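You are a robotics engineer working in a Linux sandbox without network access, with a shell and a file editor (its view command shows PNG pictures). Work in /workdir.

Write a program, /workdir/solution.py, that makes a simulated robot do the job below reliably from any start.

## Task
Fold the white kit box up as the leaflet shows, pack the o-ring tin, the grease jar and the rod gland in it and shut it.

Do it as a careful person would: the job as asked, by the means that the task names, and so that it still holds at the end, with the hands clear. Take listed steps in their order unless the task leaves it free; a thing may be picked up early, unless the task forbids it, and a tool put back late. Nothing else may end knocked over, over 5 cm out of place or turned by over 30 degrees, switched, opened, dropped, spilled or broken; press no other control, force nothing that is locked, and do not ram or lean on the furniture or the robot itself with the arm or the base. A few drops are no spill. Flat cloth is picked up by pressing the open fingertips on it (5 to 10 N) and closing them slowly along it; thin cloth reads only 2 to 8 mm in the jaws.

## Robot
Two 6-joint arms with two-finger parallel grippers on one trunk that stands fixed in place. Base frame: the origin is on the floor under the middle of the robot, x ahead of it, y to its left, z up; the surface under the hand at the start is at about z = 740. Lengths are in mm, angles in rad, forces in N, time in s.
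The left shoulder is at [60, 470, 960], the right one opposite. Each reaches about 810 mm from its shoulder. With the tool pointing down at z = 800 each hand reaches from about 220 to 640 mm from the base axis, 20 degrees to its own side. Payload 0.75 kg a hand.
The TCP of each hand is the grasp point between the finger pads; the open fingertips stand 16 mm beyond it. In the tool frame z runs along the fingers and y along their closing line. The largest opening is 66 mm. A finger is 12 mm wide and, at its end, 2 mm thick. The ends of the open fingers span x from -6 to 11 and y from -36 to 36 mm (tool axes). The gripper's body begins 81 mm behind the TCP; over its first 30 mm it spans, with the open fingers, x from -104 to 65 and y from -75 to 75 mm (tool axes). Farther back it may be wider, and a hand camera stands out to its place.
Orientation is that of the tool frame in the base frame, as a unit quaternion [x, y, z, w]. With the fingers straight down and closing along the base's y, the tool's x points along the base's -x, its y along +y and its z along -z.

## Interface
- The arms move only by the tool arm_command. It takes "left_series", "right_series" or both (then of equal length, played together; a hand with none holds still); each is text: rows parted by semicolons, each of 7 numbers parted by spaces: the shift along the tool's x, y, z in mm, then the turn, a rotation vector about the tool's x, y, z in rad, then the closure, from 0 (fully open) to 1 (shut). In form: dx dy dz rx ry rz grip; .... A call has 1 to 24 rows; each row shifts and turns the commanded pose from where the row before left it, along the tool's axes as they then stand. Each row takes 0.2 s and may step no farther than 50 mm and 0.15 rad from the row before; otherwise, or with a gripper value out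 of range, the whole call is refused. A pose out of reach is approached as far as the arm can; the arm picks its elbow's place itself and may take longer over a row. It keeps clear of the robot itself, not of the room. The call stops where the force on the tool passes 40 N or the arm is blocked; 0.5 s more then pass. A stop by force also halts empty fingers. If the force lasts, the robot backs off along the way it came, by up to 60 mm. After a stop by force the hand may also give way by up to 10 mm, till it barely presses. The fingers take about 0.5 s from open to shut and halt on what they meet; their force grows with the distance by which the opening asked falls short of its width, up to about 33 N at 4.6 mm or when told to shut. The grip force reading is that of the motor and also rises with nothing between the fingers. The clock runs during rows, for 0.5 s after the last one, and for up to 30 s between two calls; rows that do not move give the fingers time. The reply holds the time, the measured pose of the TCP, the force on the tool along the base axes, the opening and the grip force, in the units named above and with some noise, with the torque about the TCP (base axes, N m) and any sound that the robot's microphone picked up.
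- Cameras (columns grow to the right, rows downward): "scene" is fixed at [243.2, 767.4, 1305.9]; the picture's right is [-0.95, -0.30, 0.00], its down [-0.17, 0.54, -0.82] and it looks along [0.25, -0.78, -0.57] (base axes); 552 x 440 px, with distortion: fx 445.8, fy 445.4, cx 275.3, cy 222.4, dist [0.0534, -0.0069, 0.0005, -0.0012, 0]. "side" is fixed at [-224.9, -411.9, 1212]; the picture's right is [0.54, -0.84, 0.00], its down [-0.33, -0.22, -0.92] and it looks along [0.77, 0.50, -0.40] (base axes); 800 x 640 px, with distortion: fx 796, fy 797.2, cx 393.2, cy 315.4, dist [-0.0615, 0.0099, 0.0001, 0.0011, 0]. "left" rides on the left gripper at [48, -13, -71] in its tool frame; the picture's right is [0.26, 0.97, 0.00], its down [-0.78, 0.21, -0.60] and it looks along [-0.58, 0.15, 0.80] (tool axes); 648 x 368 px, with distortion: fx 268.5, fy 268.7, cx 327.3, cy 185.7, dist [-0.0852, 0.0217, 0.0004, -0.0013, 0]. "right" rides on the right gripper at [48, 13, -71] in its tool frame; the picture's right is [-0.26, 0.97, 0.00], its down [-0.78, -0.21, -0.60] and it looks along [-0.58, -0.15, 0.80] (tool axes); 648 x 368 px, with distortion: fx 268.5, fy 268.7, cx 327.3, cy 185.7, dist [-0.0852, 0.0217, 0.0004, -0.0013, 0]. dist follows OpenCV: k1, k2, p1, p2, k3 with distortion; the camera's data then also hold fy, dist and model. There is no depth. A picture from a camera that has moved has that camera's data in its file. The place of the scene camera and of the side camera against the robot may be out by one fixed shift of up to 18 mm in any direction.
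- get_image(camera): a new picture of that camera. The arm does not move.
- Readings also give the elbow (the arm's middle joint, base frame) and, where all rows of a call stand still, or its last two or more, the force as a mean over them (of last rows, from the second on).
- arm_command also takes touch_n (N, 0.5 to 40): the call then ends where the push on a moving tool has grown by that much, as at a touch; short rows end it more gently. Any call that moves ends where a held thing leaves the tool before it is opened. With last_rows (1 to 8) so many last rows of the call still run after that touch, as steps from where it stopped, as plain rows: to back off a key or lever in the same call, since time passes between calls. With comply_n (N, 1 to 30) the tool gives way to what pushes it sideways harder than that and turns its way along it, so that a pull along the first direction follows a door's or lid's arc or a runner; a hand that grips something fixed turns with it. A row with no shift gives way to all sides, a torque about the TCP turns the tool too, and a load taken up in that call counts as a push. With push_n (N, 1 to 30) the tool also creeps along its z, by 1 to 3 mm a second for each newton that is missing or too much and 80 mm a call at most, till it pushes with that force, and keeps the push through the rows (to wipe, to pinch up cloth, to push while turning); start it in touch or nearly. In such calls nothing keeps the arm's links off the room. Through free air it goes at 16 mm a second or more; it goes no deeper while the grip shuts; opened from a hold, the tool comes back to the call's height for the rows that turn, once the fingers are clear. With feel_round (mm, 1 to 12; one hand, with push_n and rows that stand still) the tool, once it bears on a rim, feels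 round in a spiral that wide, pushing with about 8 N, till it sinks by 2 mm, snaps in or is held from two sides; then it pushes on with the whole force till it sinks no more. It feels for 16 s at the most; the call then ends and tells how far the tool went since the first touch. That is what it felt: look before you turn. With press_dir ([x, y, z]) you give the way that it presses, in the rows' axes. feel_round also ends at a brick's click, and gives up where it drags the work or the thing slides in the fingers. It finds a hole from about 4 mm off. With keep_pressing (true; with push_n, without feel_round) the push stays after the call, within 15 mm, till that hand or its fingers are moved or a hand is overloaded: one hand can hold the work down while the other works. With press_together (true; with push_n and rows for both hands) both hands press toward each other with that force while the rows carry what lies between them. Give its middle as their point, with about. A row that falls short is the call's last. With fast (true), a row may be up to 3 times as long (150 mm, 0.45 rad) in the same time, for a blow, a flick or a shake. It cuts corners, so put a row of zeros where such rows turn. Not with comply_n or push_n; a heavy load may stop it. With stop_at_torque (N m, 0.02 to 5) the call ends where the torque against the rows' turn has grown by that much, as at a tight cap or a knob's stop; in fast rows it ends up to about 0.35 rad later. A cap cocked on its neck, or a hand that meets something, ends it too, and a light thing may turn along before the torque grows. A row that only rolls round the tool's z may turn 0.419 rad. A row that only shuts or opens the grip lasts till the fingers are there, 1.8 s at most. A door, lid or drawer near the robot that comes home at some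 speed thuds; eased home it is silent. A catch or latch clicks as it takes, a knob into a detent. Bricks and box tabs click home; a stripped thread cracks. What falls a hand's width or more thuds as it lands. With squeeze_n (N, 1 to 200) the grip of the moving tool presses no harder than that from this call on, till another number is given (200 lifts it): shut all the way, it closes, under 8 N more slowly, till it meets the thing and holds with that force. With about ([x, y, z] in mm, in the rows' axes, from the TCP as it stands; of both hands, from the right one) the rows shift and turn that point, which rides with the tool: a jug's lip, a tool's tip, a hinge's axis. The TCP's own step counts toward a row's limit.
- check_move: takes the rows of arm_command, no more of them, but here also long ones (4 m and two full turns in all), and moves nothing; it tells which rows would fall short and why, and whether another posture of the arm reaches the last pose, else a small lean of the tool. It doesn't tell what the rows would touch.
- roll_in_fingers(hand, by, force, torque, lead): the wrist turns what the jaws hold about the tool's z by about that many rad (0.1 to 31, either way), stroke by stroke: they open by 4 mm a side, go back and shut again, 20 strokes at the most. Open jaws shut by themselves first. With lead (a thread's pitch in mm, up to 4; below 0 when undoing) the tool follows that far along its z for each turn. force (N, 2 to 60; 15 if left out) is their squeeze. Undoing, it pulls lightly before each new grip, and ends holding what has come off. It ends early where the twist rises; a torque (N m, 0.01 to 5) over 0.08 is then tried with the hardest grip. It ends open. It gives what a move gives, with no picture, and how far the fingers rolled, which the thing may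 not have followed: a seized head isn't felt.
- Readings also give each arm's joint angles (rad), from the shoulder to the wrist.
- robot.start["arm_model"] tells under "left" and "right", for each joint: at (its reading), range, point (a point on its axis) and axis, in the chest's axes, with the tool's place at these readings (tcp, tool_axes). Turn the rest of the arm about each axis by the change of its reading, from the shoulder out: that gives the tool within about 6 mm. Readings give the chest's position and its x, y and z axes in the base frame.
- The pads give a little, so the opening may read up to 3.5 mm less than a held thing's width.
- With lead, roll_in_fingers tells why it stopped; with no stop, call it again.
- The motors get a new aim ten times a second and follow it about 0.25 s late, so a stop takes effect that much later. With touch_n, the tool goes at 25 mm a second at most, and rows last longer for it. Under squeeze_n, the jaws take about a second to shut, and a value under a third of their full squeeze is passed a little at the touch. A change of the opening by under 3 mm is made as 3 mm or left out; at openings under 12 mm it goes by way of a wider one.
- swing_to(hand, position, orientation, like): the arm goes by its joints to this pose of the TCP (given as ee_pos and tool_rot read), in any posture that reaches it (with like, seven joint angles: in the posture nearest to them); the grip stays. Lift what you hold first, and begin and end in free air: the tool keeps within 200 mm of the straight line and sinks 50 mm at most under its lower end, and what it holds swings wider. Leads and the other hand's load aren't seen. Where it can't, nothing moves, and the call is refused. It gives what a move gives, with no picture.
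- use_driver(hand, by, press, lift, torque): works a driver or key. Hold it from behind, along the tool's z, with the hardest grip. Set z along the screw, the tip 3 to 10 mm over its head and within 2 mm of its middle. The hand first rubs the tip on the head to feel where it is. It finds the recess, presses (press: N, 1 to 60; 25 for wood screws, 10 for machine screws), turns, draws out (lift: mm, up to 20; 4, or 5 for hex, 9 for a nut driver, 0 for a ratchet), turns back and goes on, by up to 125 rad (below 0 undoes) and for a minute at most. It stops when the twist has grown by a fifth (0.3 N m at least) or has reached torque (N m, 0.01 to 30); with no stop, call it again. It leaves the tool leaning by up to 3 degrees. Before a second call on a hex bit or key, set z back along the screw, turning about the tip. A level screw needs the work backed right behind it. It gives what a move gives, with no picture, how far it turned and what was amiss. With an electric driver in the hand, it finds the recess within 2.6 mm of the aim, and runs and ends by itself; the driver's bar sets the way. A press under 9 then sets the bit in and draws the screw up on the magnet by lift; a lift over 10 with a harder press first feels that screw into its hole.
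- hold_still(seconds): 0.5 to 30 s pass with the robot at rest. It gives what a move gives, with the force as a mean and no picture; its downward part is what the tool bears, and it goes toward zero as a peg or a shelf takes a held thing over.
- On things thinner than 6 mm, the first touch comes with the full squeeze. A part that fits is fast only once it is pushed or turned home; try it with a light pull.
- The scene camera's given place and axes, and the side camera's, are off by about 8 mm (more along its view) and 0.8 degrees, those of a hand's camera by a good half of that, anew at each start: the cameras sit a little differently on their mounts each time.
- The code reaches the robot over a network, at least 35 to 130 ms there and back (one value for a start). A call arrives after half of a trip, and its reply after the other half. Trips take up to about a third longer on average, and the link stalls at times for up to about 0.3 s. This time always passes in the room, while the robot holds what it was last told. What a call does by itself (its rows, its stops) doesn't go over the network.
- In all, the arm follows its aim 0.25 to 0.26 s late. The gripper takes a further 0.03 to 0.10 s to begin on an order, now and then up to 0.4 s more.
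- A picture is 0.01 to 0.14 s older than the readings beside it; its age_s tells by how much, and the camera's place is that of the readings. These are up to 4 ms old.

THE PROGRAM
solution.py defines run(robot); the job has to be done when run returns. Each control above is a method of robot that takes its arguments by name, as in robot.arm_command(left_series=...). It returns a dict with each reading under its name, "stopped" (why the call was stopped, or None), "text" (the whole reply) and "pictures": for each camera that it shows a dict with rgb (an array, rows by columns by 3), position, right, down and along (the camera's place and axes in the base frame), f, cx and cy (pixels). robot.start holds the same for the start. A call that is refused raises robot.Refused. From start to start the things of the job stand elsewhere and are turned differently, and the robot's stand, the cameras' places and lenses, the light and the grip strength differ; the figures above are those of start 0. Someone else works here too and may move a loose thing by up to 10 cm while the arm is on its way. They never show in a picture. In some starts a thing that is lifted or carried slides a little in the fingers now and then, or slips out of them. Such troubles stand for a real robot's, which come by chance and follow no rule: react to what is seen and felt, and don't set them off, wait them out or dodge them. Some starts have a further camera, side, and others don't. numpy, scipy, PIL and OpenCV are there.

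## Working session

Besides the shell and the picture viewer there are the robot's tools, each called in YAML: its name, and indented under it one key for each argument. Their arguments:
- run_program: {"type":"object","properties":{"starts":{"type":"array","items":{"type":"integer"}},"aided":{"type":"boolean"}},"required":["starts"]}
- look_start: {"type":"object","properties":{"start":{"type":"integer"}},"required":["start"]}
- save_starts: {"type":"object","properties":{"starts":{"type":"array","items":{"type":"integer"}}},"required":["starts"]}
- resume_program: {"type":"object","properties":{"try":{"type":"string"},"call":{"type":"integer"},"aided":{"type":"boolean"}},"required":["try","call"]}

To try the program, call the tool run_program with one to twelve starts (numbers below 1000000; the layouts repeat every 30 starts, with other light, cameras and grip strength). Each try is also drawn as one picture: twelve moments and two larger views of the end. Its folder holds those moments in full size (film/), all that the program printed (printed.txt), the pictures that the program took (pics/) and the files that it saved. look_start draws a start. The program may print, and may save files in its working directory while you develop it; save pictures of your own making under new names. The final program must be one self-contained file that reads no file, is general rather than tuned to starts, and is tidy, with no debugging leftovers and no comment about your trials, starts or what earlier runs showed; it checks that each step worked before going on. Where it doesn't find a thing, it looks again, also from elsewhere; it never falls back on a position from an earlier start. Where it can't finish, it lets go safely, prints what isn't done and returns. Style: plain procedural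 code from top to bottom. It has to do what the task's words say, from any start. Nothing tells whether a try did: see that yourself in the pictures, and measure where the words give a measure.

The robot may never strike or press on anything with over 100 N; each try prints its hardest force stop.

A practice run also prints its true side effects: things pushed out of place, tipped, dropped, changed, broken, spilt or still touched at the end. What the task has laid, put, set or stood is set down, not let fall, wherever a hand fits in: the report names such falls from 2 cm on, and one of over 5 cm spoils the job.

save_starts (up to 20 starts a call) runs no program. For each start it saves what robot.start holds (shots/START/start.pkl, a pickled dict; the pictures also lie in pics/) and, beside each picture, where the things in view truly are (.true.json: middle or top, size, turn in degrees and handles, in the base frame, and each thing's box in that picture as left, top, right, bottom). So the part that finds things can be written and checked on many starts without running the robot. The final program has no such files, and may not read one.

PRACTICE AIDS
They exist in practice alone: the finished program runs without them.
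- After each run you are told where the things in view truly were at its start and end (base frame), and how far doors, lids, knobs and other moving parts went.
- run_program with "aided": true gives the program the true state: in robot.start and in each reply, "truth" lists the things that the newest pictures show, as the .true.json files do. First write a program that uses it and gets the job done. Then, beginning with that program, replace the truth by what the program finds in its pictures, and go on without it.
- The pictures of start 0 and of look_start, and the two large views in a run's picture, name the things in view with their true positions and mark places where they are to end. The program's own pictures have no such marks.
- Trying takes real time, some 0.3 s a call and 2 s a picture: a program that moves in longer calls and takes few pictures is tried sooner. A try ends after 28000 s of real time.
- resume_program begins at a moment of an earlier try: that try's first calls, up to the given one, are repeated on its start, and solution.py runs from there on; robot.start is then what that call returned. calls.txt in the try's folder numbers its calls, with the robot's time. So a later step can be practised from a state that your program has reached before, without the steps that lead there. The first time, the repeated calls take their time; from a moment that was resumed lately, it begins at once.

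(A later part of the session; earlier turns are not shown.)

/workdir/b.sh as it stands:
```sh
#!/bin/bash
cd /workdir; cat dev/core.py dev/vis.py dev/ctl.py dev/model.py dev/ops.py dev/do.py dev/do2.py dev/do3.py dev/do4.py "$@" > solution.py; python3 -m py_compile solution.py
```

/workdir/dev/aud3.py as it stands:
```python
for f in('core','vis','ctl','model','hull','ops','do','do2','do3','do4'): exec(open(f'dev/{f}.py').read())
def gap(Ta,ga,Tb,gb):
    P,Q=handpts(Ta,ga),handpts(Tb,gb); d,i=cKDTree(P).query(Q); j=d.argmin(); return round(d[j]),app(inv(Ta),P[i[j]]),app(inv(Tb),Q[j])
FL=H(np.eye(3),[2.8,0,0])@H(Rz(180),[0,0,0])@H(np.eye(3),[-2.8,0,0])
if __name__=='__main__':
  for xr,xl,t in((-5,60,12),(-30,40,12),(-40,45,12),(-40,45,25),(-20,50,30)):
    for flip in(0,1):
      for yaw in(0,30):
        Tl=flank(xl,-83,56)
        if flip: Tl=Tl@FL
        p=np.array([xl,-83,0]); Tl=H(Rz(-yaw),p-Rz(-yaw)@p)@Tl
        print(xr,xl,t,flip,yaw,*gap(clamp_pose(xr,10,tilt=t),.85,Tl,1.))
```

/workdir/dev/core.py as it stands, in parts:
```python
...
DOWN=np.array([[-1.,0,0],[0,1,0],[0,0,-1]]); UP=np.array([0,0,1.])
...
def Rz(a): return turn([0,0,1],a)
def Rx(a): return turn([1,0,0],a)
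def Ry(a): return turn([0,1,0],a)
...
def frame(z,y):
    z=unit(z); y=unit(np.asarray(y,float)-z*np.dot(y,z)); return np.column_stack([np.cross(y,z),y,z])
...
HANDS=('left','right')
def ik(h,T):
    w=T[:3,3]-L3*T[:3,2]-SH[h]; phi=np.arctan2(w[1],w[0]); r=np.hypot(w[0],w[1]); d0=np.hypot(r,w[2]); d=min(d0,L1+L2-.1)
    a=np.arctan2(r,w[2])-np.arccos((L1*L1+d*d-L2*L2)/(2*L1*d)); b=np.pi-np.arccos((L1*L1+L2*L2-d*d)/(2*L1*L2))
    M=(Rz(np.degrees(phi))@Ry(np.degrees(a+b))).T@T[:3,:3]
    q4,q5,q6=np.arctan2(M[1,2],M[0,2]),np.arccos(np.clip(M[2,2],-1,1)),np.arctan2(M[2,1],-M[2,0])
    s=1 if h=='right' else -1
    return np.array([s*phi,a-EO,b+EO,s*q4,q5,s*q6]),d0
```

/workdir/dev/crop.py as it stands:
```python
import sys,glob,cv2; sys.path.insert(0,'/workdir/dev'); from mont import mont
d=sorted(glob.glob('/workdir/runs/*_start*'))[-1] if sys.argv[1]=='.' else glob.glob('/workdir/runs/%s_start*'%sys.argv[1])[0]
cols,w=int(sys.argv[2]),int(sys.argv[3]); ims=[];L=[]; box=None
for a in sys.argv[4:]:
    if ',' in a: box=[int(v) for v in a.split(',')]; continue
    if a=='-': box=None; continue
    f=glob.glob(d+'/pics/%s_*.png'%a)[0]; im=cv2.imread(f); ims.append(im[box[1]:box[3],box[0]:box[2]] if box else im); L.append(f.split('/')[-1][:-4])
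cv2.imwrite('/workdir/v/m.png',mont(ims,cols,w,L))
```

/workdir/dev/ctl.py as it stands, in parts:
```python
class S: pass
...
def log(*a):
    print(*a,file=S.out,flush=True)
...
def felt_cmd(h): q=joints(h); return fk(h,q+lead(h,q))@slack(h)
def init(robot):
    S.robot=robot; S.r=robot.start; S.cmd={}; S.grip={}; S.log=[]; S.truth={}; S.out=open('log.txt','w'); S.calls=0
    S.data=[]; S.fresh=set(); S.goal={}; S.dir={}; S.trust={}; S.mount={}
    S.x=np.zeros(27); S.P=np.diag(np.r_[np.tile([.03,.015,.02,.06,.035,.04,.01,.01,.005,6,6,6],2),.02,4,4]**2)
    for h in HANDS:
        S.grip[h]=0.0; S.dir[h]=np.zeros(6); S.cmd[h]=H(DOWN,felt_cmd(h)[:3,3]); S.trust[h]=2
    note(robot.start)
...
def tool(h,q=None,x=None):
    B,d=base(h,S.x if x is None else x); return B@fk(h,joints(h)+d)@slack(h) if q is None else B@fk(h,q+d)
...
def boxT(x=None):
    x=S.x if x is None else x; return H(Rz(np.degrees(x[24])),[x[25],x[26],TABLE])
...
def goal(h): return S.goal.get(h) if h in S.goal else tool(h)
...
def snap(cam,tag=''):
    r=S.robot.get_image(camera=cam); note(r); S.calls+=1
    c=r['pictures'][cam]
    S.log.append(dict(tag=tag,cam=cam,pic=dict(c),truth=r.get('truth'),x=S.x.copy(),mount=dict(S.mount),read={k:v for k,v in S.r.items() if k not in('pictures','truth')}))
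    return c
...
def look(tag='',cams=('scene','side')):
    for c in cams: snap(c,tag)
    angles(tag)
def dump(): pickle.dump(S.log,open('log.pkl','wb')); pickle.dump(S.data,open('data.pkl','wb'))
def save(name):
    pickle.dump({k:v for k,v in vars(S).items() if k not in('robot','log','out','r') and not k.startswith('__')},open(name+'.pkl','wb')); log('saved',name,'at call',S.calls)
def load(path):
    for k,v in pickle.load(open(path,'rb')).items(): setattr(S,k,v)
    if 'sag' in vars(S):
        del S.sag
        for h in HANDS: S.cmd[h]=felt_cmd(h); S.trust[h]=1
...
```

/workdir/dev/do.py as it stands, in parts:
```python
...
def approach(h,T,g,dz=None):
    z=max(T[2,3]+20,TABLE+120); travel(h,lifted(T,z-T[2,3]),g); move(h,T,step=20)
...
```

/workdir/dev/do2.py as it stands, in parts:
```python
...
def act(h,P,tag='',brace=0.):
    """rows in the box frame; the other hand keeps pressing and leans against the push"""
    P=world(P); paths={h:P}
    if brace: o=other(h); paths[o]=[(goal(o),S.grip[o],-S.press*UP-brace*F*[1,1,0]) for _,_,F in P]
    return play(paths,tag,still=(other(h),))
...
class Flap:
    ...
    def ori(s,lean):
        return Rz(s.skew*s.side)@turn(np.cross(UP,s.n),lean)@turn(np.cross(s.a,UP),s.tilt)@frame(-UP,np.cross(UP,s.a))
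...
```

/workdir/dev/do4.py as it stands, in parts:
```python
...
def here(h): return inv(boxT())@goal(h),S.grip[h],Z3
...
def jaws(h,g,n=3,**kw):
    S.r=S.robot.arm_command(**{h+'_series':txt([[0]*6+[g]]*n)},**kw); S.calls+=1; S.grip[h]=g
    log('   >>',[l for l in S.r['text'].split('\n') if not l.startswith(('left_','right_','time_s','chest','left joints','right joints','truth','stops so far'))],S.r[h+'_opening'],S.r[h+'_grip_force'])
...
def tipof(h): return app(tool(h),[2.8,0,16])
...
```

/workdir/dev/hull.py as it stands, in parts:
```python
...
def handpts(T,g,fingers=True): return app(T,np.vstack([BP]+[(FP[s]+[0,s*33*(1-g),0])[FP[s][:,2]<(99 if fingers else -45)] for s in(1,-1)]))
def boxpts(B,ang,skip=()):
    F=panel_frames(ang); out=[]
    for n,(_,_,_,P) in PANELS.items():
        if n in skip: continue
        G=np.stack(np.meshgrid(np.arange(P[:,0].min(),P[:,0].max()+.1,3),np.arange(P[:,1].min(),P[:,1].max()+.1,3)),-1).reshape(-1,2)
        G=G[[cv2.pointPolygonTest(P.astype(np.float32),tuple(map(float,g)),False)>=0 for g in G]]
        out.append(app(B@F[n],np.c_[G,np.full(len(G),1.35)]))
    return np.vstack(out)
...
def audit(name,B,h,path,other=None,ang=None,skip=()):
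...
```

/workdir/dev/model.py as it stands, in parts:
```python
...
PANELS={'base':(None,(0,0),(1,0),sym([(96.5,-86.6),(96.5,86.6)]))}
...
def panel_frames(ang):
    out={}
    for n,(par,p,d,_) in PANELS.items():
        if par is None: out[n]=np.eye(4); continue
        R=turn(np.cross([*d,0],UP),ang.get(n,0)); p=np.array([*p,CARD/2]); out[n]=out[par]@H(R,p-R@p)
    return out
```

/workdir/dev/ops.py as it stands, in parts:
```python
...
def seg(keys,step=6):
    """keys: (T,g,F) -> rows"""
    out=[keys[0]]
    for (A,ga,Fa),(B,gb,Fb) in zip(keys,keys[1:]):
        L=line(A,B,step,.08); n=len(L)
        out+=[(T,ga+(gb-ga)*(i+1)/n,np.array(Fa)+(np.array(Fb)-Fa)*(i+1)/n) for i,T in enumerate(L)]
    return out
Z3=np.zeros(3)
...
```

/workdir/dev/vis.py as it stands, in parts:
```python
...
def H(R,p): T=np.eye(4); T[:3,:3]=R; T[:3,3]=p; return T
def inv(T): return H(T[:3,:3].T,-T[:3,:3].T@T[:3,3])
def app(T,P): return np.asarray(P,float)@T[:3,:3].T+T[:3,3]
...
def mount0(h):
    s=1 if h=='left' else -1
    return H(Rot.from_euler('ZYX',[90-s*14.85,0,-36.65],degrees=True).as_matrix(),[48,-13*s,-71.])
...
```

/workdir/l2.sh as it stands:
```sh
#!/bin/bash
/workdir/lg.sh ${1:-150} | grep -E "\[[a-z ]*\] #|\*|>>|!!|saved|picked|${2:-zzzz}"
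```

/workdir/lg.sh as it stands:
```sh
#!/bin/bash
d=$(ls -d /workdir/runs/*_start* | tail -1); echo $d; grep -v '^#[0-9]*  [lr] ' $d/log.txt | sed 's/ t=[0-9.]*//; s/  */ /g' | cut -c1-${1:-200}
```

View /workdir/runs/033_start26/film.png

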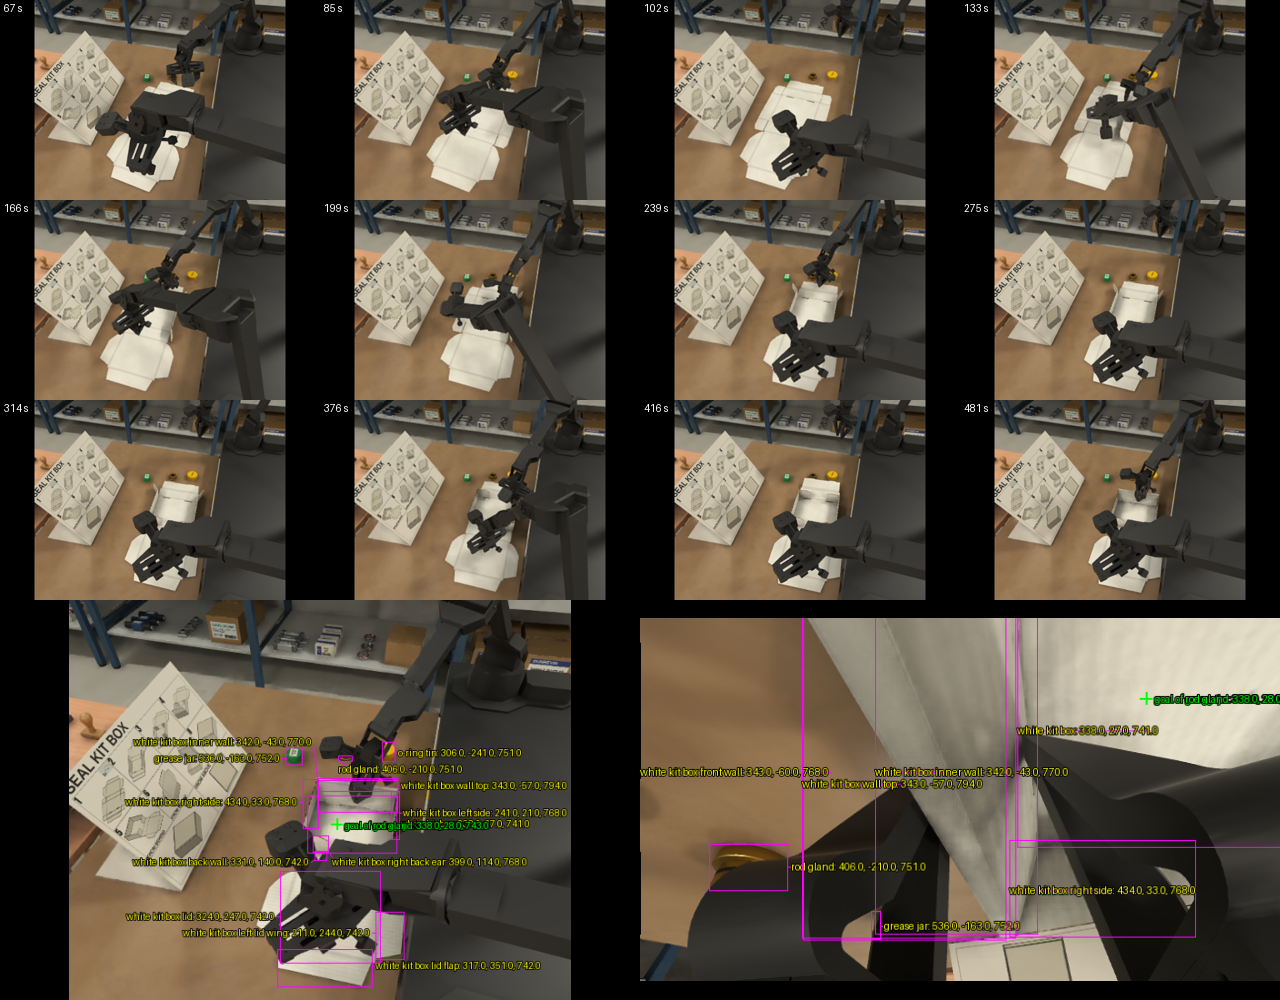

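```bash
cd /workdir && grep -A1 -E '^#22[0-9]' runs/033_start26/log.txt | cut -c1-170 | tail -22; cat > dev/e20.py <<'E'
def fine(tag):
    snap('side'); t=S.truth; log('   *',tag,[(''.join(w[0] for w in n.split()),t[n]['now']) for n in('front wall','wall top','inner wall')],'sum %.1f'%sum(t[n]['now'] for n in('front wall','wall top','inner wall')),t['white kit box']['centre'],t['white kit box']['tilt'],S.r['right_opening'],S.r['right_grip_force'],app(inv(boxT()),tipof('right')))
def run(robot):
    init(robot)
    try:
        load('/workdir/runs/033_start26/low.pkl'); h='right'; f=Flap((0,-86.6),(0,-1),(1,0),12,112,0)
        def at(r,z,lean,op,F=Z3): R=f.ori(lean); return H(R,f.o+f.n*r+UP*z-R@[2.8,-f.side*op/2,16.07]),1-op/66,F
        k=[here(h),at(-30,14,0,33,-2*UP),at(-31,5,0,34,-3*UP)]
        act(h,seg(k,3)+[k[-1]]*2,'lower'); fine('lower')
        T=at(-14,5,0,25)[0]; act(h,[(T,.62,Z3)]*3); fine('half')
        jaws(h,1.,6); fine('shut')
        p=app(T,[2.8,0,16])
        for a in(3,6,9):
            R=Rx(a); act(h,[(H(R,p-R@p+UP*a*.3)@T,1.,Z3)]*3,'rock'); jaws(h,1.,3); fine('rock %d'%a)
            if S.r[h+'_opening']<11: break
        act(h,[(H(np.eye(3),[0,-8,0])@T,1.,Z3)]*3,'back'); fine('back'); look('',('right',))
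        jaws(h,.6); fine('open')
    finally: dump()
E
./b.sh dev/e20.py
```

```text
#221 down r t=470.9 box [ -1.4 -75.2  32.6] err [-0.8  1.9  0.3] F [-7.6, -11.9, 6.8] op 25.2 d 482
   [low] #223 [337.0, 28.0, 741.0] 3.0 0 rs=90.1 rfe=90 rbe=89 ls=90.5 lfe=91 lbe=89 fw=90 wt=98 iw=59
#224  l t=473.1 box [  3.9  46.1 120.2] err [0.6 0.1 0.2] F [-1.5, 0.7, -8.4] op 0.0 d 407
#225  l t=476.4 box [-19.4 373.1 220.3] err [-1.5 -0.3  0.3] F [10.9, -4.0, 0.6] op 0.0 d 295
saved low at call 225
```

resume_program:
  try: "033_start26"
  call: 225
  aided: true

```text
start 26: the program ran to its end; ended at 496 s after 14 calls; force stops 0; side effects: kit box front is still touched; kit box inner is still touched; picture: runs/034_start26/film.png
truly, at the start (base frame, mm): white kit box middle [388.0, 42.0, 741.0], turned -6.0 degrees; o-ring tin middle [306.0, -241.0, 751.0], turned -98.0 degrees; white kit box inside top [388.0, 44.0, 743.0], turned -6.0 degrees; grease jar middle [536.0, -163.0, 752.0], turned 99.0 degrees; rod gland middle [406.0, -210.0, 751.0], turned -26.0 degrees; white kit box left side middle [265.0, 54.0, 741.0], turned to 0.0 degrees (shut 90.0, open 0.0); white kit box back wall middle [399.0, 155.0, 741.0], turned to -0.0 degrees (shut 90.0, open 0.0); white kit box front wall middle [377.0, -70.0, 741.0], turned to -0.0 degrees (shut 90.0, open 0.0); white kit box left back ear middle [276.0, 166.0, 741.0], turned to 0.0 degrees (shut 90.0, open 0.0); white kit box left front ear middle [255.0, -58.0, 741.0], turned to -0.0 degrees (shut 90.0, open 0.0); white kit box wall top middle [374.0, -100.0, 741.0], turned to -0.0 degrees (shut 90.0, open 0.0); white kit box right side middle [511.0, 30.0, 741.0], turned to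 0.0 degrees (shut 90.0, open 0.0); white kit box inner wall middle [371.0, -129.0, 741.0], turned to -0.0 degrees (shut 90.0, open 0.0); white kit box right back ear middle [521.0, 142.0, 741.0], turned to 0.0 degrees (shut 90.0, open 0.0); white kit box right front ear middle [499.0, -82.0, 741.0], turned to -0.0 degrees (shut 90.0, open 0.0); white kit box lid middle [410.0, 263.0, 741.0], turned to 0.0 degrees (shut 90.0, open 0.0)
truly, at the end (base frame, mm): white kit box middle [338.0, 8.0, 742.0], turned 4.0 degrees; o-ring tin middle [306.0, -241.0, 751.0], turned -98.0 degrees; white kit box inside top [338.0, 10.0, 743.0], turned 4.0 degrees; grease jar middle [536.0, -163.0, 752.0], turned 99.0 degrees; rod gland middle [406.0, -210.0, 751.0], turned -26.0 degrees; white kit box inner wall middle [342.0, -64.0, 773.0], turned to 89.7 degrees (shut 90.0, open 0.0); white kit box front wall middle [343.0, -79.0, 768.0], turned to 88.2 degrees (shut 90.0, open 0.0); white kit box wall top middle [343.0, -77.0, 796.0], turned to 70.4 degrees (shut 90.0, open 0.0); white kit box left side middle [241.0, 2.0, 768.0], turned to 89.7 degrees (shut 90.0, open 0.0); white kit box right side middle [434.0, 14.0, 768.0], turned to 90.1 degrees (shut 90.0, open 0.0); white kit box left back ear middle [265.0, 88.0, 768.0], turned to 88.7 degrees (shut 90.0, open 0.0); white kit box right back ear middle [400.0, 96.0, 768.0], turned to 89.0 degrees (shut 90.0, open 0.0); white kit box back wall middle [331.0, 121.0, 742.0], turned to -0.0 degrees (shut 90.0, open 0.0); white kit box lid flap middle [317.0, 332.0, 742.0], turned to 0.1 degrees (shut 90.0, open 0.0); white kit box lid middle [324.0, 229.0, 741.0], turned to 0.0 degrees (shut 90.0, open 0.0); white kit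 box left lid wing middle [211.0, 225.0, 742.0], turned to 0.2 degrees (shut 90.0, open 0.0)
truly, parts that move: white kit box left side turns from 90 (shut) to 0 (open) degrees: 0 at the start, 0 to 90.5 on the way, 89.7 at the end; white kit box back wall turns from 90 (shut) to 0 (open) degrees: -0 at the start, -3.7 to 0.1 on the way, -0 at the end; white kit box front wall turns from 90 (shut) to 0 (open) degrees: -0 at the start, -0.5 to 90.5 on the way, 88.2 at the end; white kit box left back ear turns from 90 (shut) to 0 (open) degrees: 0 at the start, -18.5 to 156.2 on the way, 88.7 at the end; white kit box left front ear turns from 90 (shut) to 0 (open) degrees: -0 at the start, -18.5 to 157.2 on the way, 89.5 at the end; white kit box wall top turns from 90 (shut) to 0 (open) degrees: -0 at the start, -0.4 to 98.2 on the way, 70.4 at the end; white kit box right side turns from 90 (shut) to 0 (open) degrees: 0 at the start, 0 to 91.1 on the way, 90.1 at the end; white kit box inner wall turns from 90 (shut) to 0 (open) degrees: -0 at the start, -0 to 109.2 on the way, 89.7 at the end
```

```bash
cd /workdir && ./l2.sh 220 'shut|open'
```

```text
 * lower [('fw', 88.7), ('wt', 96.0), ('iw', 56.9)] sum 241.6 [338.0, 28.0, 741.0] 0 34.3 0.0 [ 0.6 -72.5 4. ]
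 * half [('fw', 88.9), ('wt', 94.8), ('iw', 65.8)] sum 249.5 [337.0, 22.0, 741.0] 0 26.0 7.7 [ -0.5 -81.1 4. ]
 >> [] 8.3 20.6
 * shut [('fw', 89.9), ('wt', 71.0), ('iw', 109.2)] sum 270.1 [338.0, 29.0, 742.0] 0 8.3 20.6 [ 0.5 -82.5 4.2]
 >> [] 8.3 21.1
 * rock 3 [('fw', 89.9), ('wt', 71.1), ('iw', 109.0)] sum 270.0 [337.0, 24.0, 745.0] 2 8.3 21.1 [ -0.9 -86.7 4.8]
 * back [('fw', 89.9), ('wt', 71.4), ('iw', 108.8)] sum 270.1 [337.0, 17.0, 743.0] 0 8.3 21.2 [ -0.5 -94.7 5. ]
 [] #237 [337.0, 17.0, 743.0] 4.0 0 rs=90.1 rfe=90 rbe=89 ls=89.7 lfe=90 lbe=89 fw=90 wt=71 iw=109
 >> [] 26.8 0.7
 * open [('fw', 88.2), ('wt', 70.4), ('iw', 89.7)] sum 248.3 [338.0, 8.0, 742.0] 0 26.8 0.7 [ -0.4 -94.6 5.1]
```

```bash
cd /workdir && python3 - <<'E'
import json,glob
for f in sorted(glob.glob('shots/26/pics/*.true.json'))[:4]:
    d=json.load(open(f)); 
    L=d if isinstance(d,list) else d.get('things',d)
    print(f)
    if 'scene' in f:
        for t in L: print(t)
E
python3 dev/crop.py . 1 1200 $(ls runs/034_start26/pics | grep right.png | tail -1 | cut -c1-3)
```

```text
shots/26/pics/000_left.true.json
shots/26/pics/000_right.true.json
shots/26/pics/000_scene.true.json
{'name': 'white kit box', 'centre': [388.0, 42.0, 741.0], 'size': [193.0, 173.0, 3.0], 'yaw': -6.0, 'tilt': 0, 'foot_top_z': [740.0, 743.0], 'box': [225, 210, 341, 296]}
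{'name': 'o-ring tin', 'centre': [306.0, -241.0, 751.0], 'size': [53.0, 53.0, 23.0], 'yaw': -98.0, 'tilt': 0, 'foot_top_z': [740.0, 763.0], 'box': [336, 156, 358, 177]}
{'name': 'white kit box inside', 'top': [388.0, 44.0, 743.0], 'size': [166.0, 136.0], 'yaw': -6.0}
{'name': 'grease jar', 'centre': [536.0, -163.0, 752.0], 'size': [41.0, 41.0, 24.0], 'yaw': 99.0, 'tilt': 0, 'foot_top_z': [740.0, 764.0], 'box': [238, 162, 256, 181]}
{'name': 'rod gland', 'centre': [406.0, -210.0, 751.0], 'size': [45.0, 45.0, 22.0], 'yaw': -26.0, 'tilt': 0, 'foot_top_z': [740.0, 762.0], 'box': [295, 162, 313, 177]}
{'name': 'white kit box left side', 'centre': [265.0, 54.0, 741.0], 'moves': 'turns', 'axis': [0.1, 1.0, 0.0], 'pivot': [292.0, 52.0, 741.0], 'now': 0.0, 'shut_open': [90.0, 0.0], 'box': [316, 234, 365, 303]}
{'name': 'white kit box back wall', 'centre': [399.0, 155.0, 741.0], 'moves': 'turns', 'axis': [1.0, -0.1, 0.0], 'pivot': [396.0, 129.0, 741.0], 'now': -0.0, 'shut_open': [90.0, 0.0], 'box': [213, 267, 316, 319]}
{'name': 'white kit box front wall', 'centre': [377.0, -70.0, 741.0], 'moves': 'turns', 'axis': [-1.0, 0.1, 0.0], 'pivot': [380.0, -44.0, 741.0], 'now': -0.0, 'shut_open': [90.0, 0.0], 'box': [258, 194, 348, 232]}
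{'name': 'white kit box left back ear', 'centre': [276.0, 166.0, 741.0], 'handles': [[289.0, 188.0, 741.0]], 'moves': 'turns', 'axis': [1.0, -0.1, 0.0], 'pivot': [273.0, 137.0, 741.0], 'now': 0.0, 'shut_open': [90.0, 0.0], 'box': [308, 295, 342, 327]}
{'name': 'white kit box left front ear', 'centre': [255.0, -58.0, 741.0], 'handles': [[263.0, -81.0, 741.0]], 'moves': 'turns', 'axis': [-1.0, 0.1, 0.0], 'pivot': [257.0, -28.0, 741.0], 'now': -0.0, 'shut_open': [90.0, 0.0], 'box': [342, 214, 368, 239]}
{'name': 'white kit box wall top', 'centre': [374.0, -100.0, 741.0], 'moves': 'turns', 'axis': [-1.0, 0.1, 0.0], 'pivot': [374.0, -97.0, 741.0], 'now': -0.0, 'shut_open': [90.0, 0.0], 'box': [268, 193, 347, 215]}
{'name': 'white kit box right side', 'centre': [511.0, 30.0, 741.0], 'moves': 'turns', 'axis': [-0.1, -1.0, 0.0], 'pivot': [484.0, 33.0, 741.0], 'now': 0.0, 'shut_open': [90.0, 0.0], 'box': [203, 205, 258, 267]}
{'name': 'white kit box inner wall', 'centre': [371.0, -129.0, 741.0], 'handles': [[369.0, -147.0, 741.0]], 'moves': 'turns', 'axis': [-1.0, 0.1, 0.0], 'pivot': [374.0, -103.0, 741.0], 'now': -0.0, 'shut_open': [90.0, 0.0], 'box': [270, 180, 351, 213]}
{'name': 'white kit box right back ear', 'centre': [521.0, 142.0, 741.0], 'handles': [[519.0, 165.0, 741.0]], 'moves': 'turns', 'axis': [1.0, -0.1, 0.0], 'pivot': [519.0, 113.0, 741.0], 'now': 0.0, 'shut_open': [90.0, 0.0], 'box': [194, 259, 225, 289]}
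{'name': 'white kit box right front ear', 'centre': [499.0, -82.0, 741.0], 'handles': [[493.0, -104.0, 741.0]], 'moves': 'turns', 'axis': [-1.0, 0.1, 0.0], 'pivot': [503.0, -52.0, 741.0], 'now': -0.0, 'shut_open': [90.0, 0.0], 'box': [238, 189, 266, 210]}
{'name': 'white kit box lid', 'centre': [410.0, 263.0, 741.0], 'moves': 'turns', 'axis': [1.0, -0.1, 0.0], 'pivot': [402.0, 181.0, 741.0], 'now': 0.0, 'shut_open': [90.0, 0.0], 'box': [173, 288, 305, 401]}
shots/26/pics/000_side.true.json
```

View /workdir/v/m.png

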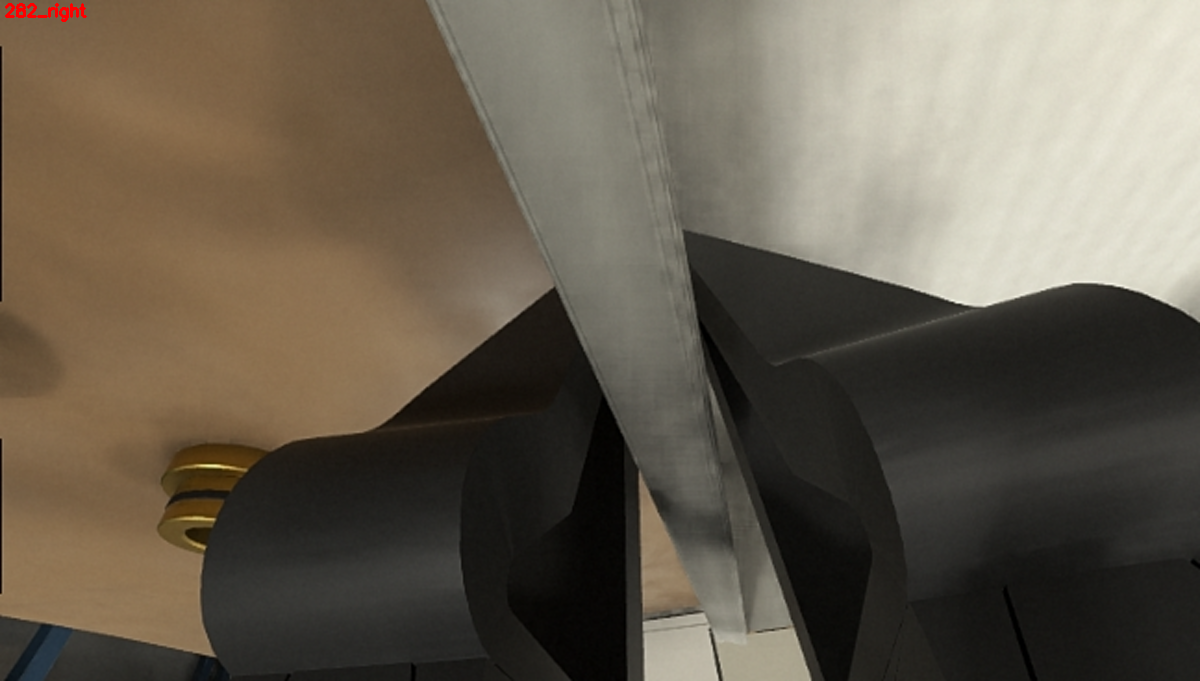

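```bash
cd /workdir && cat > dev/view.py <<'E'
exec(open('dev/aud3.py').read().split("if __name__")[0])
B=H(Rz(3),[338,25,740]); f=Flap((0,-86.6),(0,-1),(1,0),12,112,0)
R=f.ori(0); Tr=H(R,np.array([0,-83,5])-R@[2.8,0,16.07])
K=cKDTree(np.vstack([handpts(B@Tr,.5),handpts(B@Tr,.9)]))
ang={n:90 for n in PANELS if 'side' in n or 'ear' in n or n in('front wall','wall top','inner wall')}
KB=cKDTree(boxpts(B,ang)); tg=app(B,[55,-79,3]); rng=np.random.default_rng(1)
lo=np.array([-20,-70,15,-60,-70,-180]);hi=np.array([70,60,70,60,20,180])
def sc(v):
    T=B@H(Ry(v[3])@Rx(v[4])@Rz(v[5])@DOWN,v[:3]); q,d=ik('left',T)
    if d>560 or abs(q[5])>2.9 or abs(q[3])>2: return -999,None
    C=T@mount0('left'); p=app(inv(C),tg); u=p[:2]/p[2]; P=handpts(T,0)[::2]
    c=[K.query(P,distance_upper_bound=50)[0].min(),KB.query(P,distance_upper_bound=50)[0].min()]
    ray=app(inv(B),C[:3,3])-[55,-79,3]; el=np.degrees(np.arctan2(ray[2],ray[1]))
    return -np.linalg.norm(p)-8*max(0,16-c[0])-8*max(0,10-c[1])-300*max(0,abs(u[0])-.3)-300*max(0,abs(u[1]+.25)-.25)-2*max(0,el-45)-(p[2]<0)*999,(c,p,u,el,d)
b=(-1e9,None,None)
for i in range(5000):
    v=rng.uniform(lo,hi) if i<2500 else np.clip(b[1]+rng.normal(size=6)*(hi-lo)*.02,lo,hi); s,info=sc(v)
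    if s>b[0]: b=(s,v,info)
print(b)
E
python3 dev/view.py
```

```text
(np.float64(-142.54081247928082), array([  43.1,  -21.6,   54.9,   31.9,  -36.8, -171.9]), ([np.float64(16.108657344829858), np.float64(10.556449816076631)], array([ 36.5, -61.5, 123.3]), array([ 0.3, -0.5]), np.float64(29.736199321408336), np.float64(526.4913604705885)))
```

```bash
cd /workdir && cat > dev/e21.py <<'E'
def fine(tag):
    snap('left'); t=S.truth; log('   *',tag,[(''.join(w[0] for w in n.split()),t[n]['now']) for n in('front wall','wall top','inner wall')],'sum %.1f'%sum(t[n]['now'] for n in('front wall','wall top','inner wall')),t['white kit box']['centre'],t['white kit box']['tilt'],S.r['right_opening'],S.r['right_grip_force'],app(inv(boxT()),tipof('right')))
def run(robot):
    init(robot)
    try:
        load('/workdir/runs/033_start26/low.pkl'); h='right'; f=Flap((0,-86.6),(0,-1),(1,0),12,112,0)
        def at(r,z,lean,op,F=Z3): R=f.ori(lean); return H(R,f.o+f.n*r+UP*z-R@[2.8,-f.side*op/2,16.07]),1-op/66,F
        k=[here(h),at(-30,14,0,33,-2*UP),at(-31,5,0,34,-3*UP)]
        act(h,seg(k,3)+[k[-1]]*2,'lower')
        approach('left',boxT()@H(Ry(32)@Rx(-37)@Rz(-172)@DOWN,[43,-19,55]),0.); fine('lower'); save('lower')
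        for op in(28,24,20,16,12.5,9):
            act(h,[at(2-op,5,0,op)]*4); fine(op)
        jaws(h,1.,6); fine('shut'); 
        for op in(6,9,12,15,18):
            jaws(h,1-op/66,4); fine('open %d'%op)
    finally: dump()
E
./b.sh dev/e21.py
```

```text
(no output)
```

resume_program:
  try: "033_start26"
  call: 225
  aided: true

```text
start 26: the program ran to its end; ended at 506 s after 28 calls; force stops 0; side effects: none; picture: runs/035_start26/film.png
truly, at the start (base frame, mm): white kit box middle [388.0, 42.0, 741.0], turned -6.0 degrees; o-ring tin middle [306.0, -241.0, 751.0], turned -98.0 degrees; white kit box inside top [388.0, 44.0, 743.0], turned -6.0 degrees; grease jar middle [536.0, -163.0, 752.0], turned 99.0 degrees; rod gland middle [406.0, -210.0, 751.0], turned -26.0 degrees; white kit box left side middle [265.0, 54.0, 741.0], turned to 0.0 degrees (shut 90.0, open 0.0); white kit box back wall middle [399.0, 155.0, 741.0], turned to -0.0 degrees (shut 90.0, open 0.0); white kit box front wall middle [377.0, -70.0, 741.0], turned to -0.0 degrees (shut 90.0, open 0.0); white kit box left back ear middle [276.0, 166.0, 741.0], turned to 0.0 degrees (shut 90.0, open 0.0); white kit box left front ear middle [255.0, -58.0, 741.0], turned to -0.0 degrees (shut 90.0, open 0.0); white kit box wall top middle [374.0, -100.0, 741.0], turned to -0.0 degrees (shut 90.0, open 0.0); white kit box right side middle [511.0, 30.0, 741.0], turned to 0.0 degrees (shut 90.0, open 0.0); white kit box inner wall middle [371.0, -129.0, 741.0], turned to -0.0 degrees (shut 90.0, open 0.0); white kit box right back ear middle [521.0, 142.0, 741.0], turned to 0.0 degrees (shut 90.0, open 0.0); white kit box right front ear middle [499.0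, -82.0, 741.0], turned to -0.0 degrees (shut 90.0, open 0.0); white kit box lid middle [410.0, 263.0, 741.0], turned to 0.0 degrees (shut 90.0, open 0.0)
truly, at the end (base frame, mm): white kit box middle [340.0, 31.0, 742.0], turned 3.0 degrees; o-ring tin middle [306.0, -241.0, 751.0], turned -98.0 degrees; white kit box inside top [339.0, 32.0, 743.0], turned 3.0 degrees; grease jar middle [536.0, -163.0, 752.0], turned 99.0 degrees; rod gland middle [406.0, -210.0, 751.0], turned -26.0 degrees; white kit box front wall middle [345.0, -56.0, 768.0], turned to 89.5 degrees (shut 90.0, open 0.0); white kit box inner wall middle [344.0, -49.0, 769.0], turned to 97.7 degrees (shut 90.0, open 0.0); white kit box wall top middle [345.0, -53.0, 795.0], turned to 81.5 degrees (shut 90.0, open 0.0); white kit box right side middle [436.0, 36.0, 768.0], turned to 90.1 degrees (shut 90.0, open 0.0); white kit box right back ear middle [402.0, 118.0, 768.0], turned to 89.0 degrees (shut 90.0, open 0.0); white kit box left side middle [243.0, 25.0, 768.0], turned to 89.8 degrees (shut 90.0, open 0.0); white kit box back wall middle [333.0, 144.0, 742.0], turned to -0.1 degrees (shut 90.0, open 0.0); white kit box left back ear middle [267.0, 110.0, 768.0], turned to 88.7 degrees (shut 90.0, open 0.0); white kit box lid middle [327.0, 252.0, 741.0], turned to 0.0 degrees (shut 90.0, open 0.0); white kit box right lid wing middle [439.0, 262.0, 742.0], turned to 0.1 degrees (shut 90.0, open 0.0); white kit box left lid wing middle [214.0, 248.0, 742.0], turned to 0.2 degrees (shut 90.0, open 0.0)
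truly, parts that move: white kit box left side turns from 90 (shut) to 0 (open) degrees: 0 at the start, 0 to 90.5 on the way, 89.8 at the end; white kit box back wall turns from 90 (shut) to 0 (open) degrees: -0 at the start, -1.5 to 2.7 on the way, -0.1 at the end; white kit box front wall turns from 90 (shut) to 0 (open) degrees: -0 at the start, -0 to 90.4 on the way, 89.5 at the end; white kit box left back ear turns from 90 (shut) to 0 (open) degrees: 0 at the start, 0 to 88.9 on the way, 88.7 at the end; white kit box left front ear turns from 90 (shut) to 0 (open) degrees: -0 at the start, -0 to -0 on the way, -0 at the end; white kit box wall top turns from 90 (shut) to 0 (open) degrees: -0 at the start, -0 to 97.9 on the way, 81.5 at the end; white kit box right side turns from 90 (shut) to 0 (open) degrees: 0 at the start, 0 to 90.1 on the way, 90.1 at the end; white kit box inner wall turns from 90 (shut) to 0 (open) degrees: -0 at the start, -0 to 102.9 on the way, 97.7 at the end
```

```bash
cd /workdir && ./l2.sh 220 'shut|open'; ls runs/035_start26/pics | grep left.png | tail -14 | tr '\n' ' '
```

```text
 * lower [('fw', 88.6), ('wt', 96.4), ('iw', 55.0)] sum 240.0 [338.0, 26.0, 741.0] 0 33.8 1.9 [ 0.2 -73.4 4. ]
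saved lower at call 229
 >> ['stopped in row 3 (right hand): the held thing left the tool; the commanded pose is now the measured one']
 * 28 [('fw', 88.9), ('wt', 96.6), ('iw', 63.3)] sum 248.8 [338.0, 29.0, 741.0] 0 26.5 7.9 [ 0.9 -73.5 3.9]
 * 24 [('fw', 88.9), ('wt', 92.8), ('iw', 68.6)] sum 250.3 [340.0, 29.0, 749.0] 0 25.2 10.2 [ 2.3 -74. 11.4]
 * 20 [('fw', 88.8), ('wt', 82.9), ('iw', 83.3)] sum 255.0 [339.0, 29.0, 746.0] 2 21.3 8.1 [ 2. -75.5 12.1]
 * 16 [('fw', 89.0), ('wt', 76.8), ('iw', 92.7)] sum 258.5 [340.0, 29.0, 746.0] 3 17.9 12.9 [ 2.7 -77. 12.8]
 * 12.5 [('fw', 89.4), ('wt', 71.1), ('iw', 102.9)] sum 263.4 [341.0, 30.0, 746.0] 3 14.0 8.5 [ 3.2 -77.9 13.7]
 >> ['stopped in row 2 (right hand): the held thing left the tool; the commanded pose is now the measured one']
 * 9 [('fw', 89.6), ('wt', 79.2), ('iw', 99.9)] sum 268.7 [340.0, 31.0, 741.0] 0 12.0 0.0 [ 2.1 -80. 12.4]
 >> ['heard: click, click'] 8.3 26.5
 * shut [('fw', 89.7), ('wt', 80.4), ('iw', 100.0)] sum 270.1 [340.0, 31.0, 742.0] 0 8.3 26.5 [ 2.1 -80.1 12.3]
 >> [] 8.6 16.4
 * open 6 [('fw', 89.7), ('wt', 80.4), ('iw', 100.0)] sum 270.1 [340.0, 31.0, 742.0] 0 8.6 16.4 [ 2. -80.2 12.2]
 >> [] 8.6 11.7
 * open 9 [('fw', 89.5), ('wt', 81.3), ('iw', 97.8)] sum 268.6 [340.0, 31.0, 742.0] 0 8.6 11.7 [ 2. -80.2 12.2]
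 >> [] 13.0 0.2
 * open 12 [('fw', 89.5), ('wt', 81.5), ('iw', 97.7)] sum 268.7 [340.0, 31.0, 742.0] 0 13.0 0.2 [ 1.9 -80.3 12.1]
 >> [] 16.1 0.1
 * open 15 [('fw', 89.5), ('wt', 81.5), ('iw', 97.7)] sum 268.7 [340.0, 31.0, 742.0] 0 16.1 0.1 [ 1.9 -80.3 12.1]
 >> [] 19.0 0.2
 * open 18 [('fw', 89.5), ('wt', 81.5), ('iw', 97.7)] sum 268.7 [340.0, 31.0, 742.0] 0 19.0 0.2 [ 1.9 -80.3 12.1]
274_left.png 276_left.png 278_left.png 280_left.png 282_left.png 284_left.png 286_left.png 288_left.png 291_left.png 293_left.png 295_left.png 297_left.png 299_left.png 
```

```bash
cd /workdir && python3 dev/crop.py . 3 520 274 276 278 280 282 284 286 288 299
```

```text
(no output)
```

View /workdir/v/m.png

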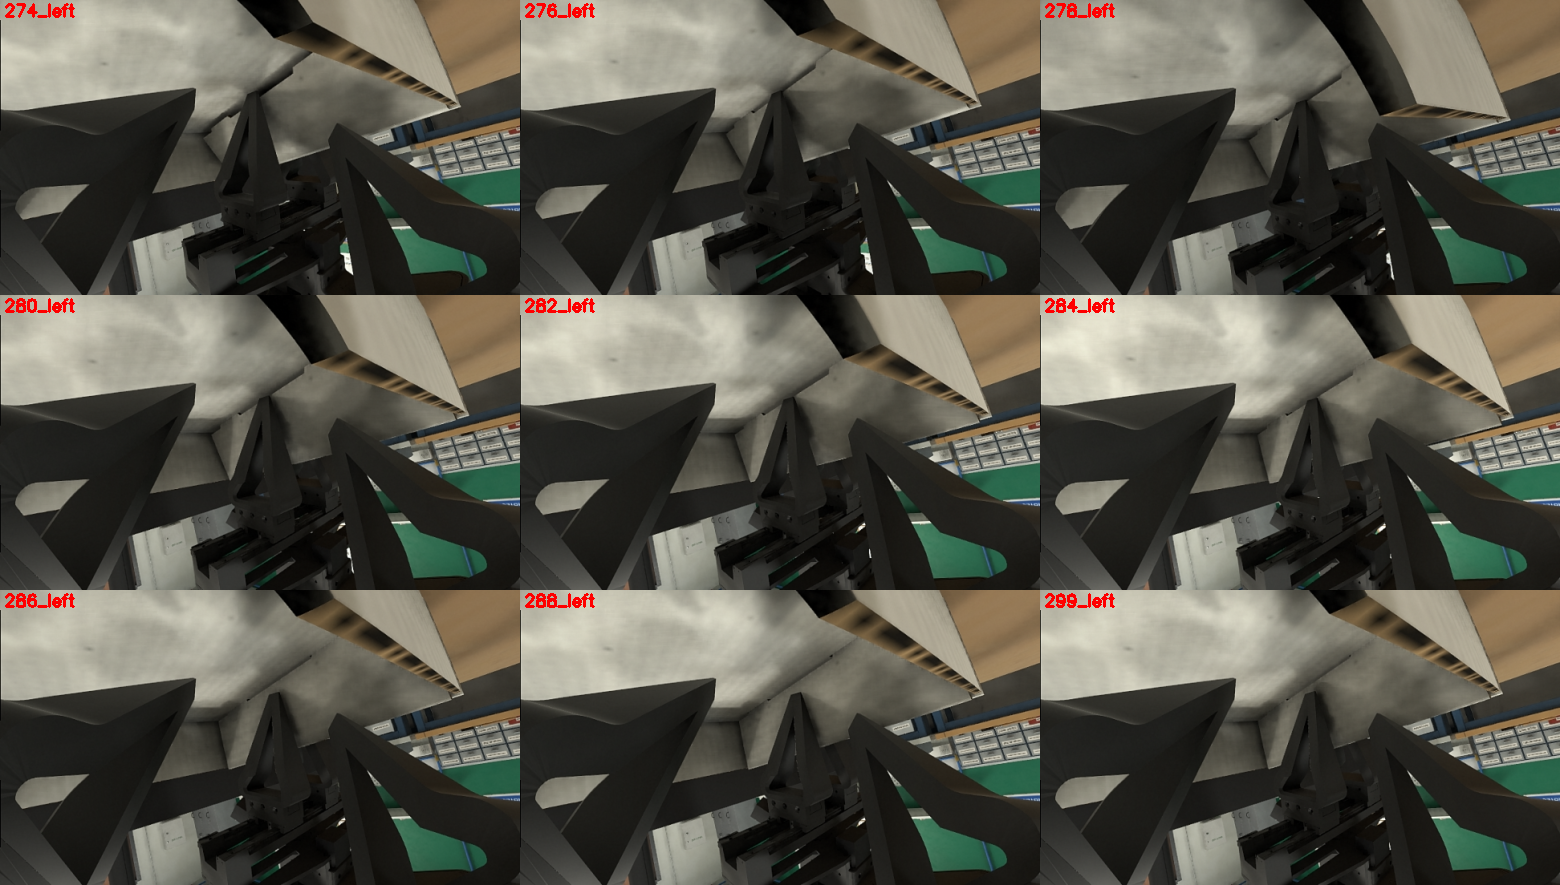

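```bash
cd /workdir && tail -4 runs/035_start26/calls.txt | cut -c1-150; cat > dev/do5.py <<'E'
def resync():
    for h in HANDS: S.dir[h]=S.dir[h]*0; S.cmd[h]=felt_cmd(h); S.goal[h]=tool(h); S.trust[h]=0
def about(p,R): p=np.array(p,float); return H(R,p-R@p)
def edge_grip(ang,name,p,toward,flip):
    R=frame([*toward,0],UP*flip); return panel_frames(ang)[name]@H(R,np.array([*p,CARD/2])-R@[2.8,0,0])
def wall_grip(x,z,tilt,flip=0): R=Ry(-tilt)@Rz(180*flip)@DOWN; return H(R,np.array([x,-83.2,z])-R@[2.8,0,16.07])
def tip_path(angs,x=-30,tilt=15,flip=0): return [(about([0,86.6,1.35],Rx(-a))@wall_grip(x,18,tilt,flip),1.,Z3) for a in angs]
def wing_pose(s,t,bw,flip,tilt=25,r=33,y=272):
    n=('right' if s>0 else 'left')+' lid wing'; a=np.radians(tilt)
    return edge_grip({'back wall':bw,n:t},n,(s*(91.5+r),y),(-s*np.sin(a),-np.cos(a)),flip)
def flap_pose(t,bw,flip,x=0,tilt=0): a=np.radians(tilt); return edge_grip({'back wall':bw,'lid flap':t},'lid flap',(x,333),(np.sin(a),-np.cos(a)),flip)
TRAY={n:90 for n in PANELS if 'side' in n or 'ear' in n or n in('front wall','wall top','inner wall')}
E
cat > dev/aud4.py <<'E'
for f in('core','vis','ctl','model','hull','ops','do','do2','do3','do4','do5'): exec(open(f'dev/{f}.py').read())
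for cx,cy in((340,30),(340,70),(340,-10)):
    B=H(np.eye(3),[cx,cy,740]); print(cx,cy); hold=(wall_grip(0,18,12),.87)
    audit('hold',B,'right',[hold])
    for fl in(0,1): audit('tip %d'%fl,B,'left',tip_path(np.linspace(0,90,10),flip=fl))
    for s in(1,-1):
        for fl in(1,-1):
            for tilt in (15,30):
                n=('right' if s>0 else 'left')+' lid wing'
                audit('wing %d %d %d'%(s,fl,tilt),B,'left',[(wing_pose(s,t,47,fl,tilt),1.) for t in np.linspace(0,152,12)],hold,TRAY|{'back wall':47},(n,))
    for fl in(1,-1): audit('flap %d'%fl,B,'left',[(flap_pose(t,47,fl),1.) for t in np.linspace(0,110,12)],hold,TRAY|{'back wall':47,'right lid wing':88,'left lid wing':88},('lid flap',))
E
python3 dev/aud4.py
```

```text
250 503.7 s arm_command
251 503.8 s get_image
252 505.3 s arm_command
253 505.5 s get_image
340 30
hold               r d 479 q2  40 q5  47.. 47 q4   14 q6   69..  69 | plate  78 leaf 225 table  74 hand 999 box 999
tip 0              l d 559 q2  55 q5   8.. 82 q4  140 q6  -83..  76 | plate  43 leaf 255 table  73 hand 999 box 999
tip 1              l d 557 q2  55 q5   8.. 82 q4  141 q6 -145.. 126 | plate   0 leaf 255 table  70 hand 999 box 999
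wing 1 1 15        l d 469 q2  32 q5  31.. 73 q4   56 q6   10.. 165 | plate 162 leaf 131 table 137 hand 199 box   0
wing 1 1 30        l d 519 q2  42 q5  11.. 92 q4   43 q6   32.. 169 | plate 147 leaf 111 table 126 hand 189 box   0
wing 1 -1 15       l d 475 q2  33 q5  31.. 73 q4   56 q6 -169.. -14 | plate 157 leaf  88 table 136 hand 199 box   0
wing 1 -1 30       l d 524 q2  43 q5  11.. 92 q4   43 q6 -145..  -9 | plate 133 leaf  60 table 124 hand 168 box   0
wing -1 1 15       l d 306 q2   3 q5  13.. 54 q4  112 q6 -154.. 160 | plate  43 leaf 280 table 136 hand 190 box   0
wing -1 1 30       l d 355 q2  11 q5  15.. 68 q4  151 q6  -51..  44 | plate  31 leaf 260 table 124 hand 154 box   0
wing -1 -1 15      l d 300 q2   3 q5  14.. 54 q4  109 q6  -55.. 139 | plate  44 leaf 297 table 137 hand 191 box   0
wing -1 -1 30      l d 350 q2  10 q5  13.. 68 q4  154 q6 -162.. 156 | plate  33 leaf 281 table 126 hand 192 box   0
flap 1             l d 504 q2  42 q5  52..117 q4   54 q6 -172.. 171 | plate 103 leaf 261 table 133 hand  34 box  15
flap -1            l d 507 q2  42 q5  53..117 q4   54 q6  -24..  57 | plate 128 leaf 223 table 133 hand  34 box  15
340 70
hold               r d 515 q2  46 q5  54.. 54 q4   13 q6   69..  69 | plate  78 leaf 225 table  74 hand 999 box 999
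tip 0              l d 521 q2  47 q5   8.. 85 q4  134 q6  -84..  76 | plate  43 leaf 255 table  73 hand 999 box 999
tip 1              l d 519 q2  47 q5   7.. 85 q4  135 q6 -174.. 122 | plate   0 leaf 255 table  70 hand 999 box 999
wing 1 1 15        l d 462 q2  31 q5  35.. 75 q4   57 q6    3.. 161 | plate 162 leaf 131 table 137 hand 199 box   0
wing 1 1 30        l d 510 q2  41 q5  14.. 93 q4   52 q6   13.. 166 | plate 147 leaf 111 table 126 hand 189 box   0
wing 1 -1 15       l d 467 q2  32 q5  35.. 76 q4   57 q6 -175.. -17 | plate 157 leaf  88 table 136 hand 199 box   0
wing 1 -1 30       l d 515 q2  42 q5  14.. 94 q4   52 q6 -164.. -13 | plate 133 leaf  60 table 124 hand 168 box   0
wing -1 1 15       l d 292 q2   1 q5  21.. 57 q4   92 q6 -161.. 163 | plate  43 leaf 280 table 136 hand 190 box   0
wing -1 1 30       l d 340 q2   9 q5   9.. 70 q4  172 q6  -59..  57 | plate  31 leaf 260 table 124 hand 154 box   0
wing -1 -1 15      l d 286 q2   0 q5  22.. 57 q4   91 q6  -48.. 134 | plate  44 leaf 297 table 137 hand 191 box   0
wing -1 -1 30      l d 335 q2   8 q5   7.. 70 q4  179 q6 -164.. 143 | plate  33 leaf 281 table 126 hand 192 box   0
flap 1             l d 471 q2  36 q5  56..111 q4   51 q6 -179.. 165 | plate 103 leaf 261 table 133 hand  34 box  15
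flap -1            l d 474 q2  37 q5  56..112 q4   51 q6  -28..  58 | plate 128 leaf 223 table 133 hand  34 box  15
340 -10
hold               r d 445 q2  35 q5  42.. 42 q4   15 q6   68..  68 | plate  78 leaf 225 table  74 hand 999 box 999
tip 0              l d 596 q2  68 q5   9.. 78 q4  146 q6  -82..  76 | plate  43 leaf 255 table  73 hand 999 box 999
tip 1              l d 594 q2  67 q5   9.. 78 q4  147 q6 -124.. 135 | plate   0 leaf 255 table  70 hand 999 box 999
wing 1 1 15        l d 480 q2  34 q5  28.. 71 q4   54 q6   17.. 169 | plate 162 leaf 131 table 137 hand 199 box   0
wing 1 1 30        l d 530 q2  44 q5  10.. 90 q4   45 q6   55.. 173 | plate 147 leaf 111 table 126 hand 189 box   0
wing 1 -1 15       l d 486 q2  35 q5  28.. 71 q4   54 q6 -162.. -10 | plate 157 leaf  88 table 136 hand 199 box   0
wing 1 -1 30       l d 535 q2  45 q5  10.. 91 q4   45 q6 -121..  -5 | plate 133 leaf  60 table 124 hand 168 box   0
wing -1 1 15       l d 325 q2   6 q5   8.. 51 q4  132 q6 -142.. 152 | plate  43 leaf 280 table 136 hand 190 box   0
wing -1 1 30       l d 375 q2  14 q5  18.. 67 q4  140 q6  -45..  38 | plate  31 leaf 260 table 124 hand 154 box   0
wing -1 -1 15      l d 319 q2   6 q5   9.. 51 q4  127 q6  -66.. 144 | plate  44 leaf 297 table 137 hand 191 box   0
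wing -1 -1 30      l d 370 q2  13 q5  17.. 66 q4  142 q6 -164.. 164 | plate  33 leaf 281 table 126 hand 192 box   0
flap 1             l d 538 q2  48 q5  49..123 q4   56 q6 -165.. 177 | plate 103 leaf 261 table 133 hand  34 box  15
flap -1            l d 541 q2  49 q5  49..123 q4   56 q6  -19..  56 | plate 128 leaf 223 table 133 hand  34 box  15
```

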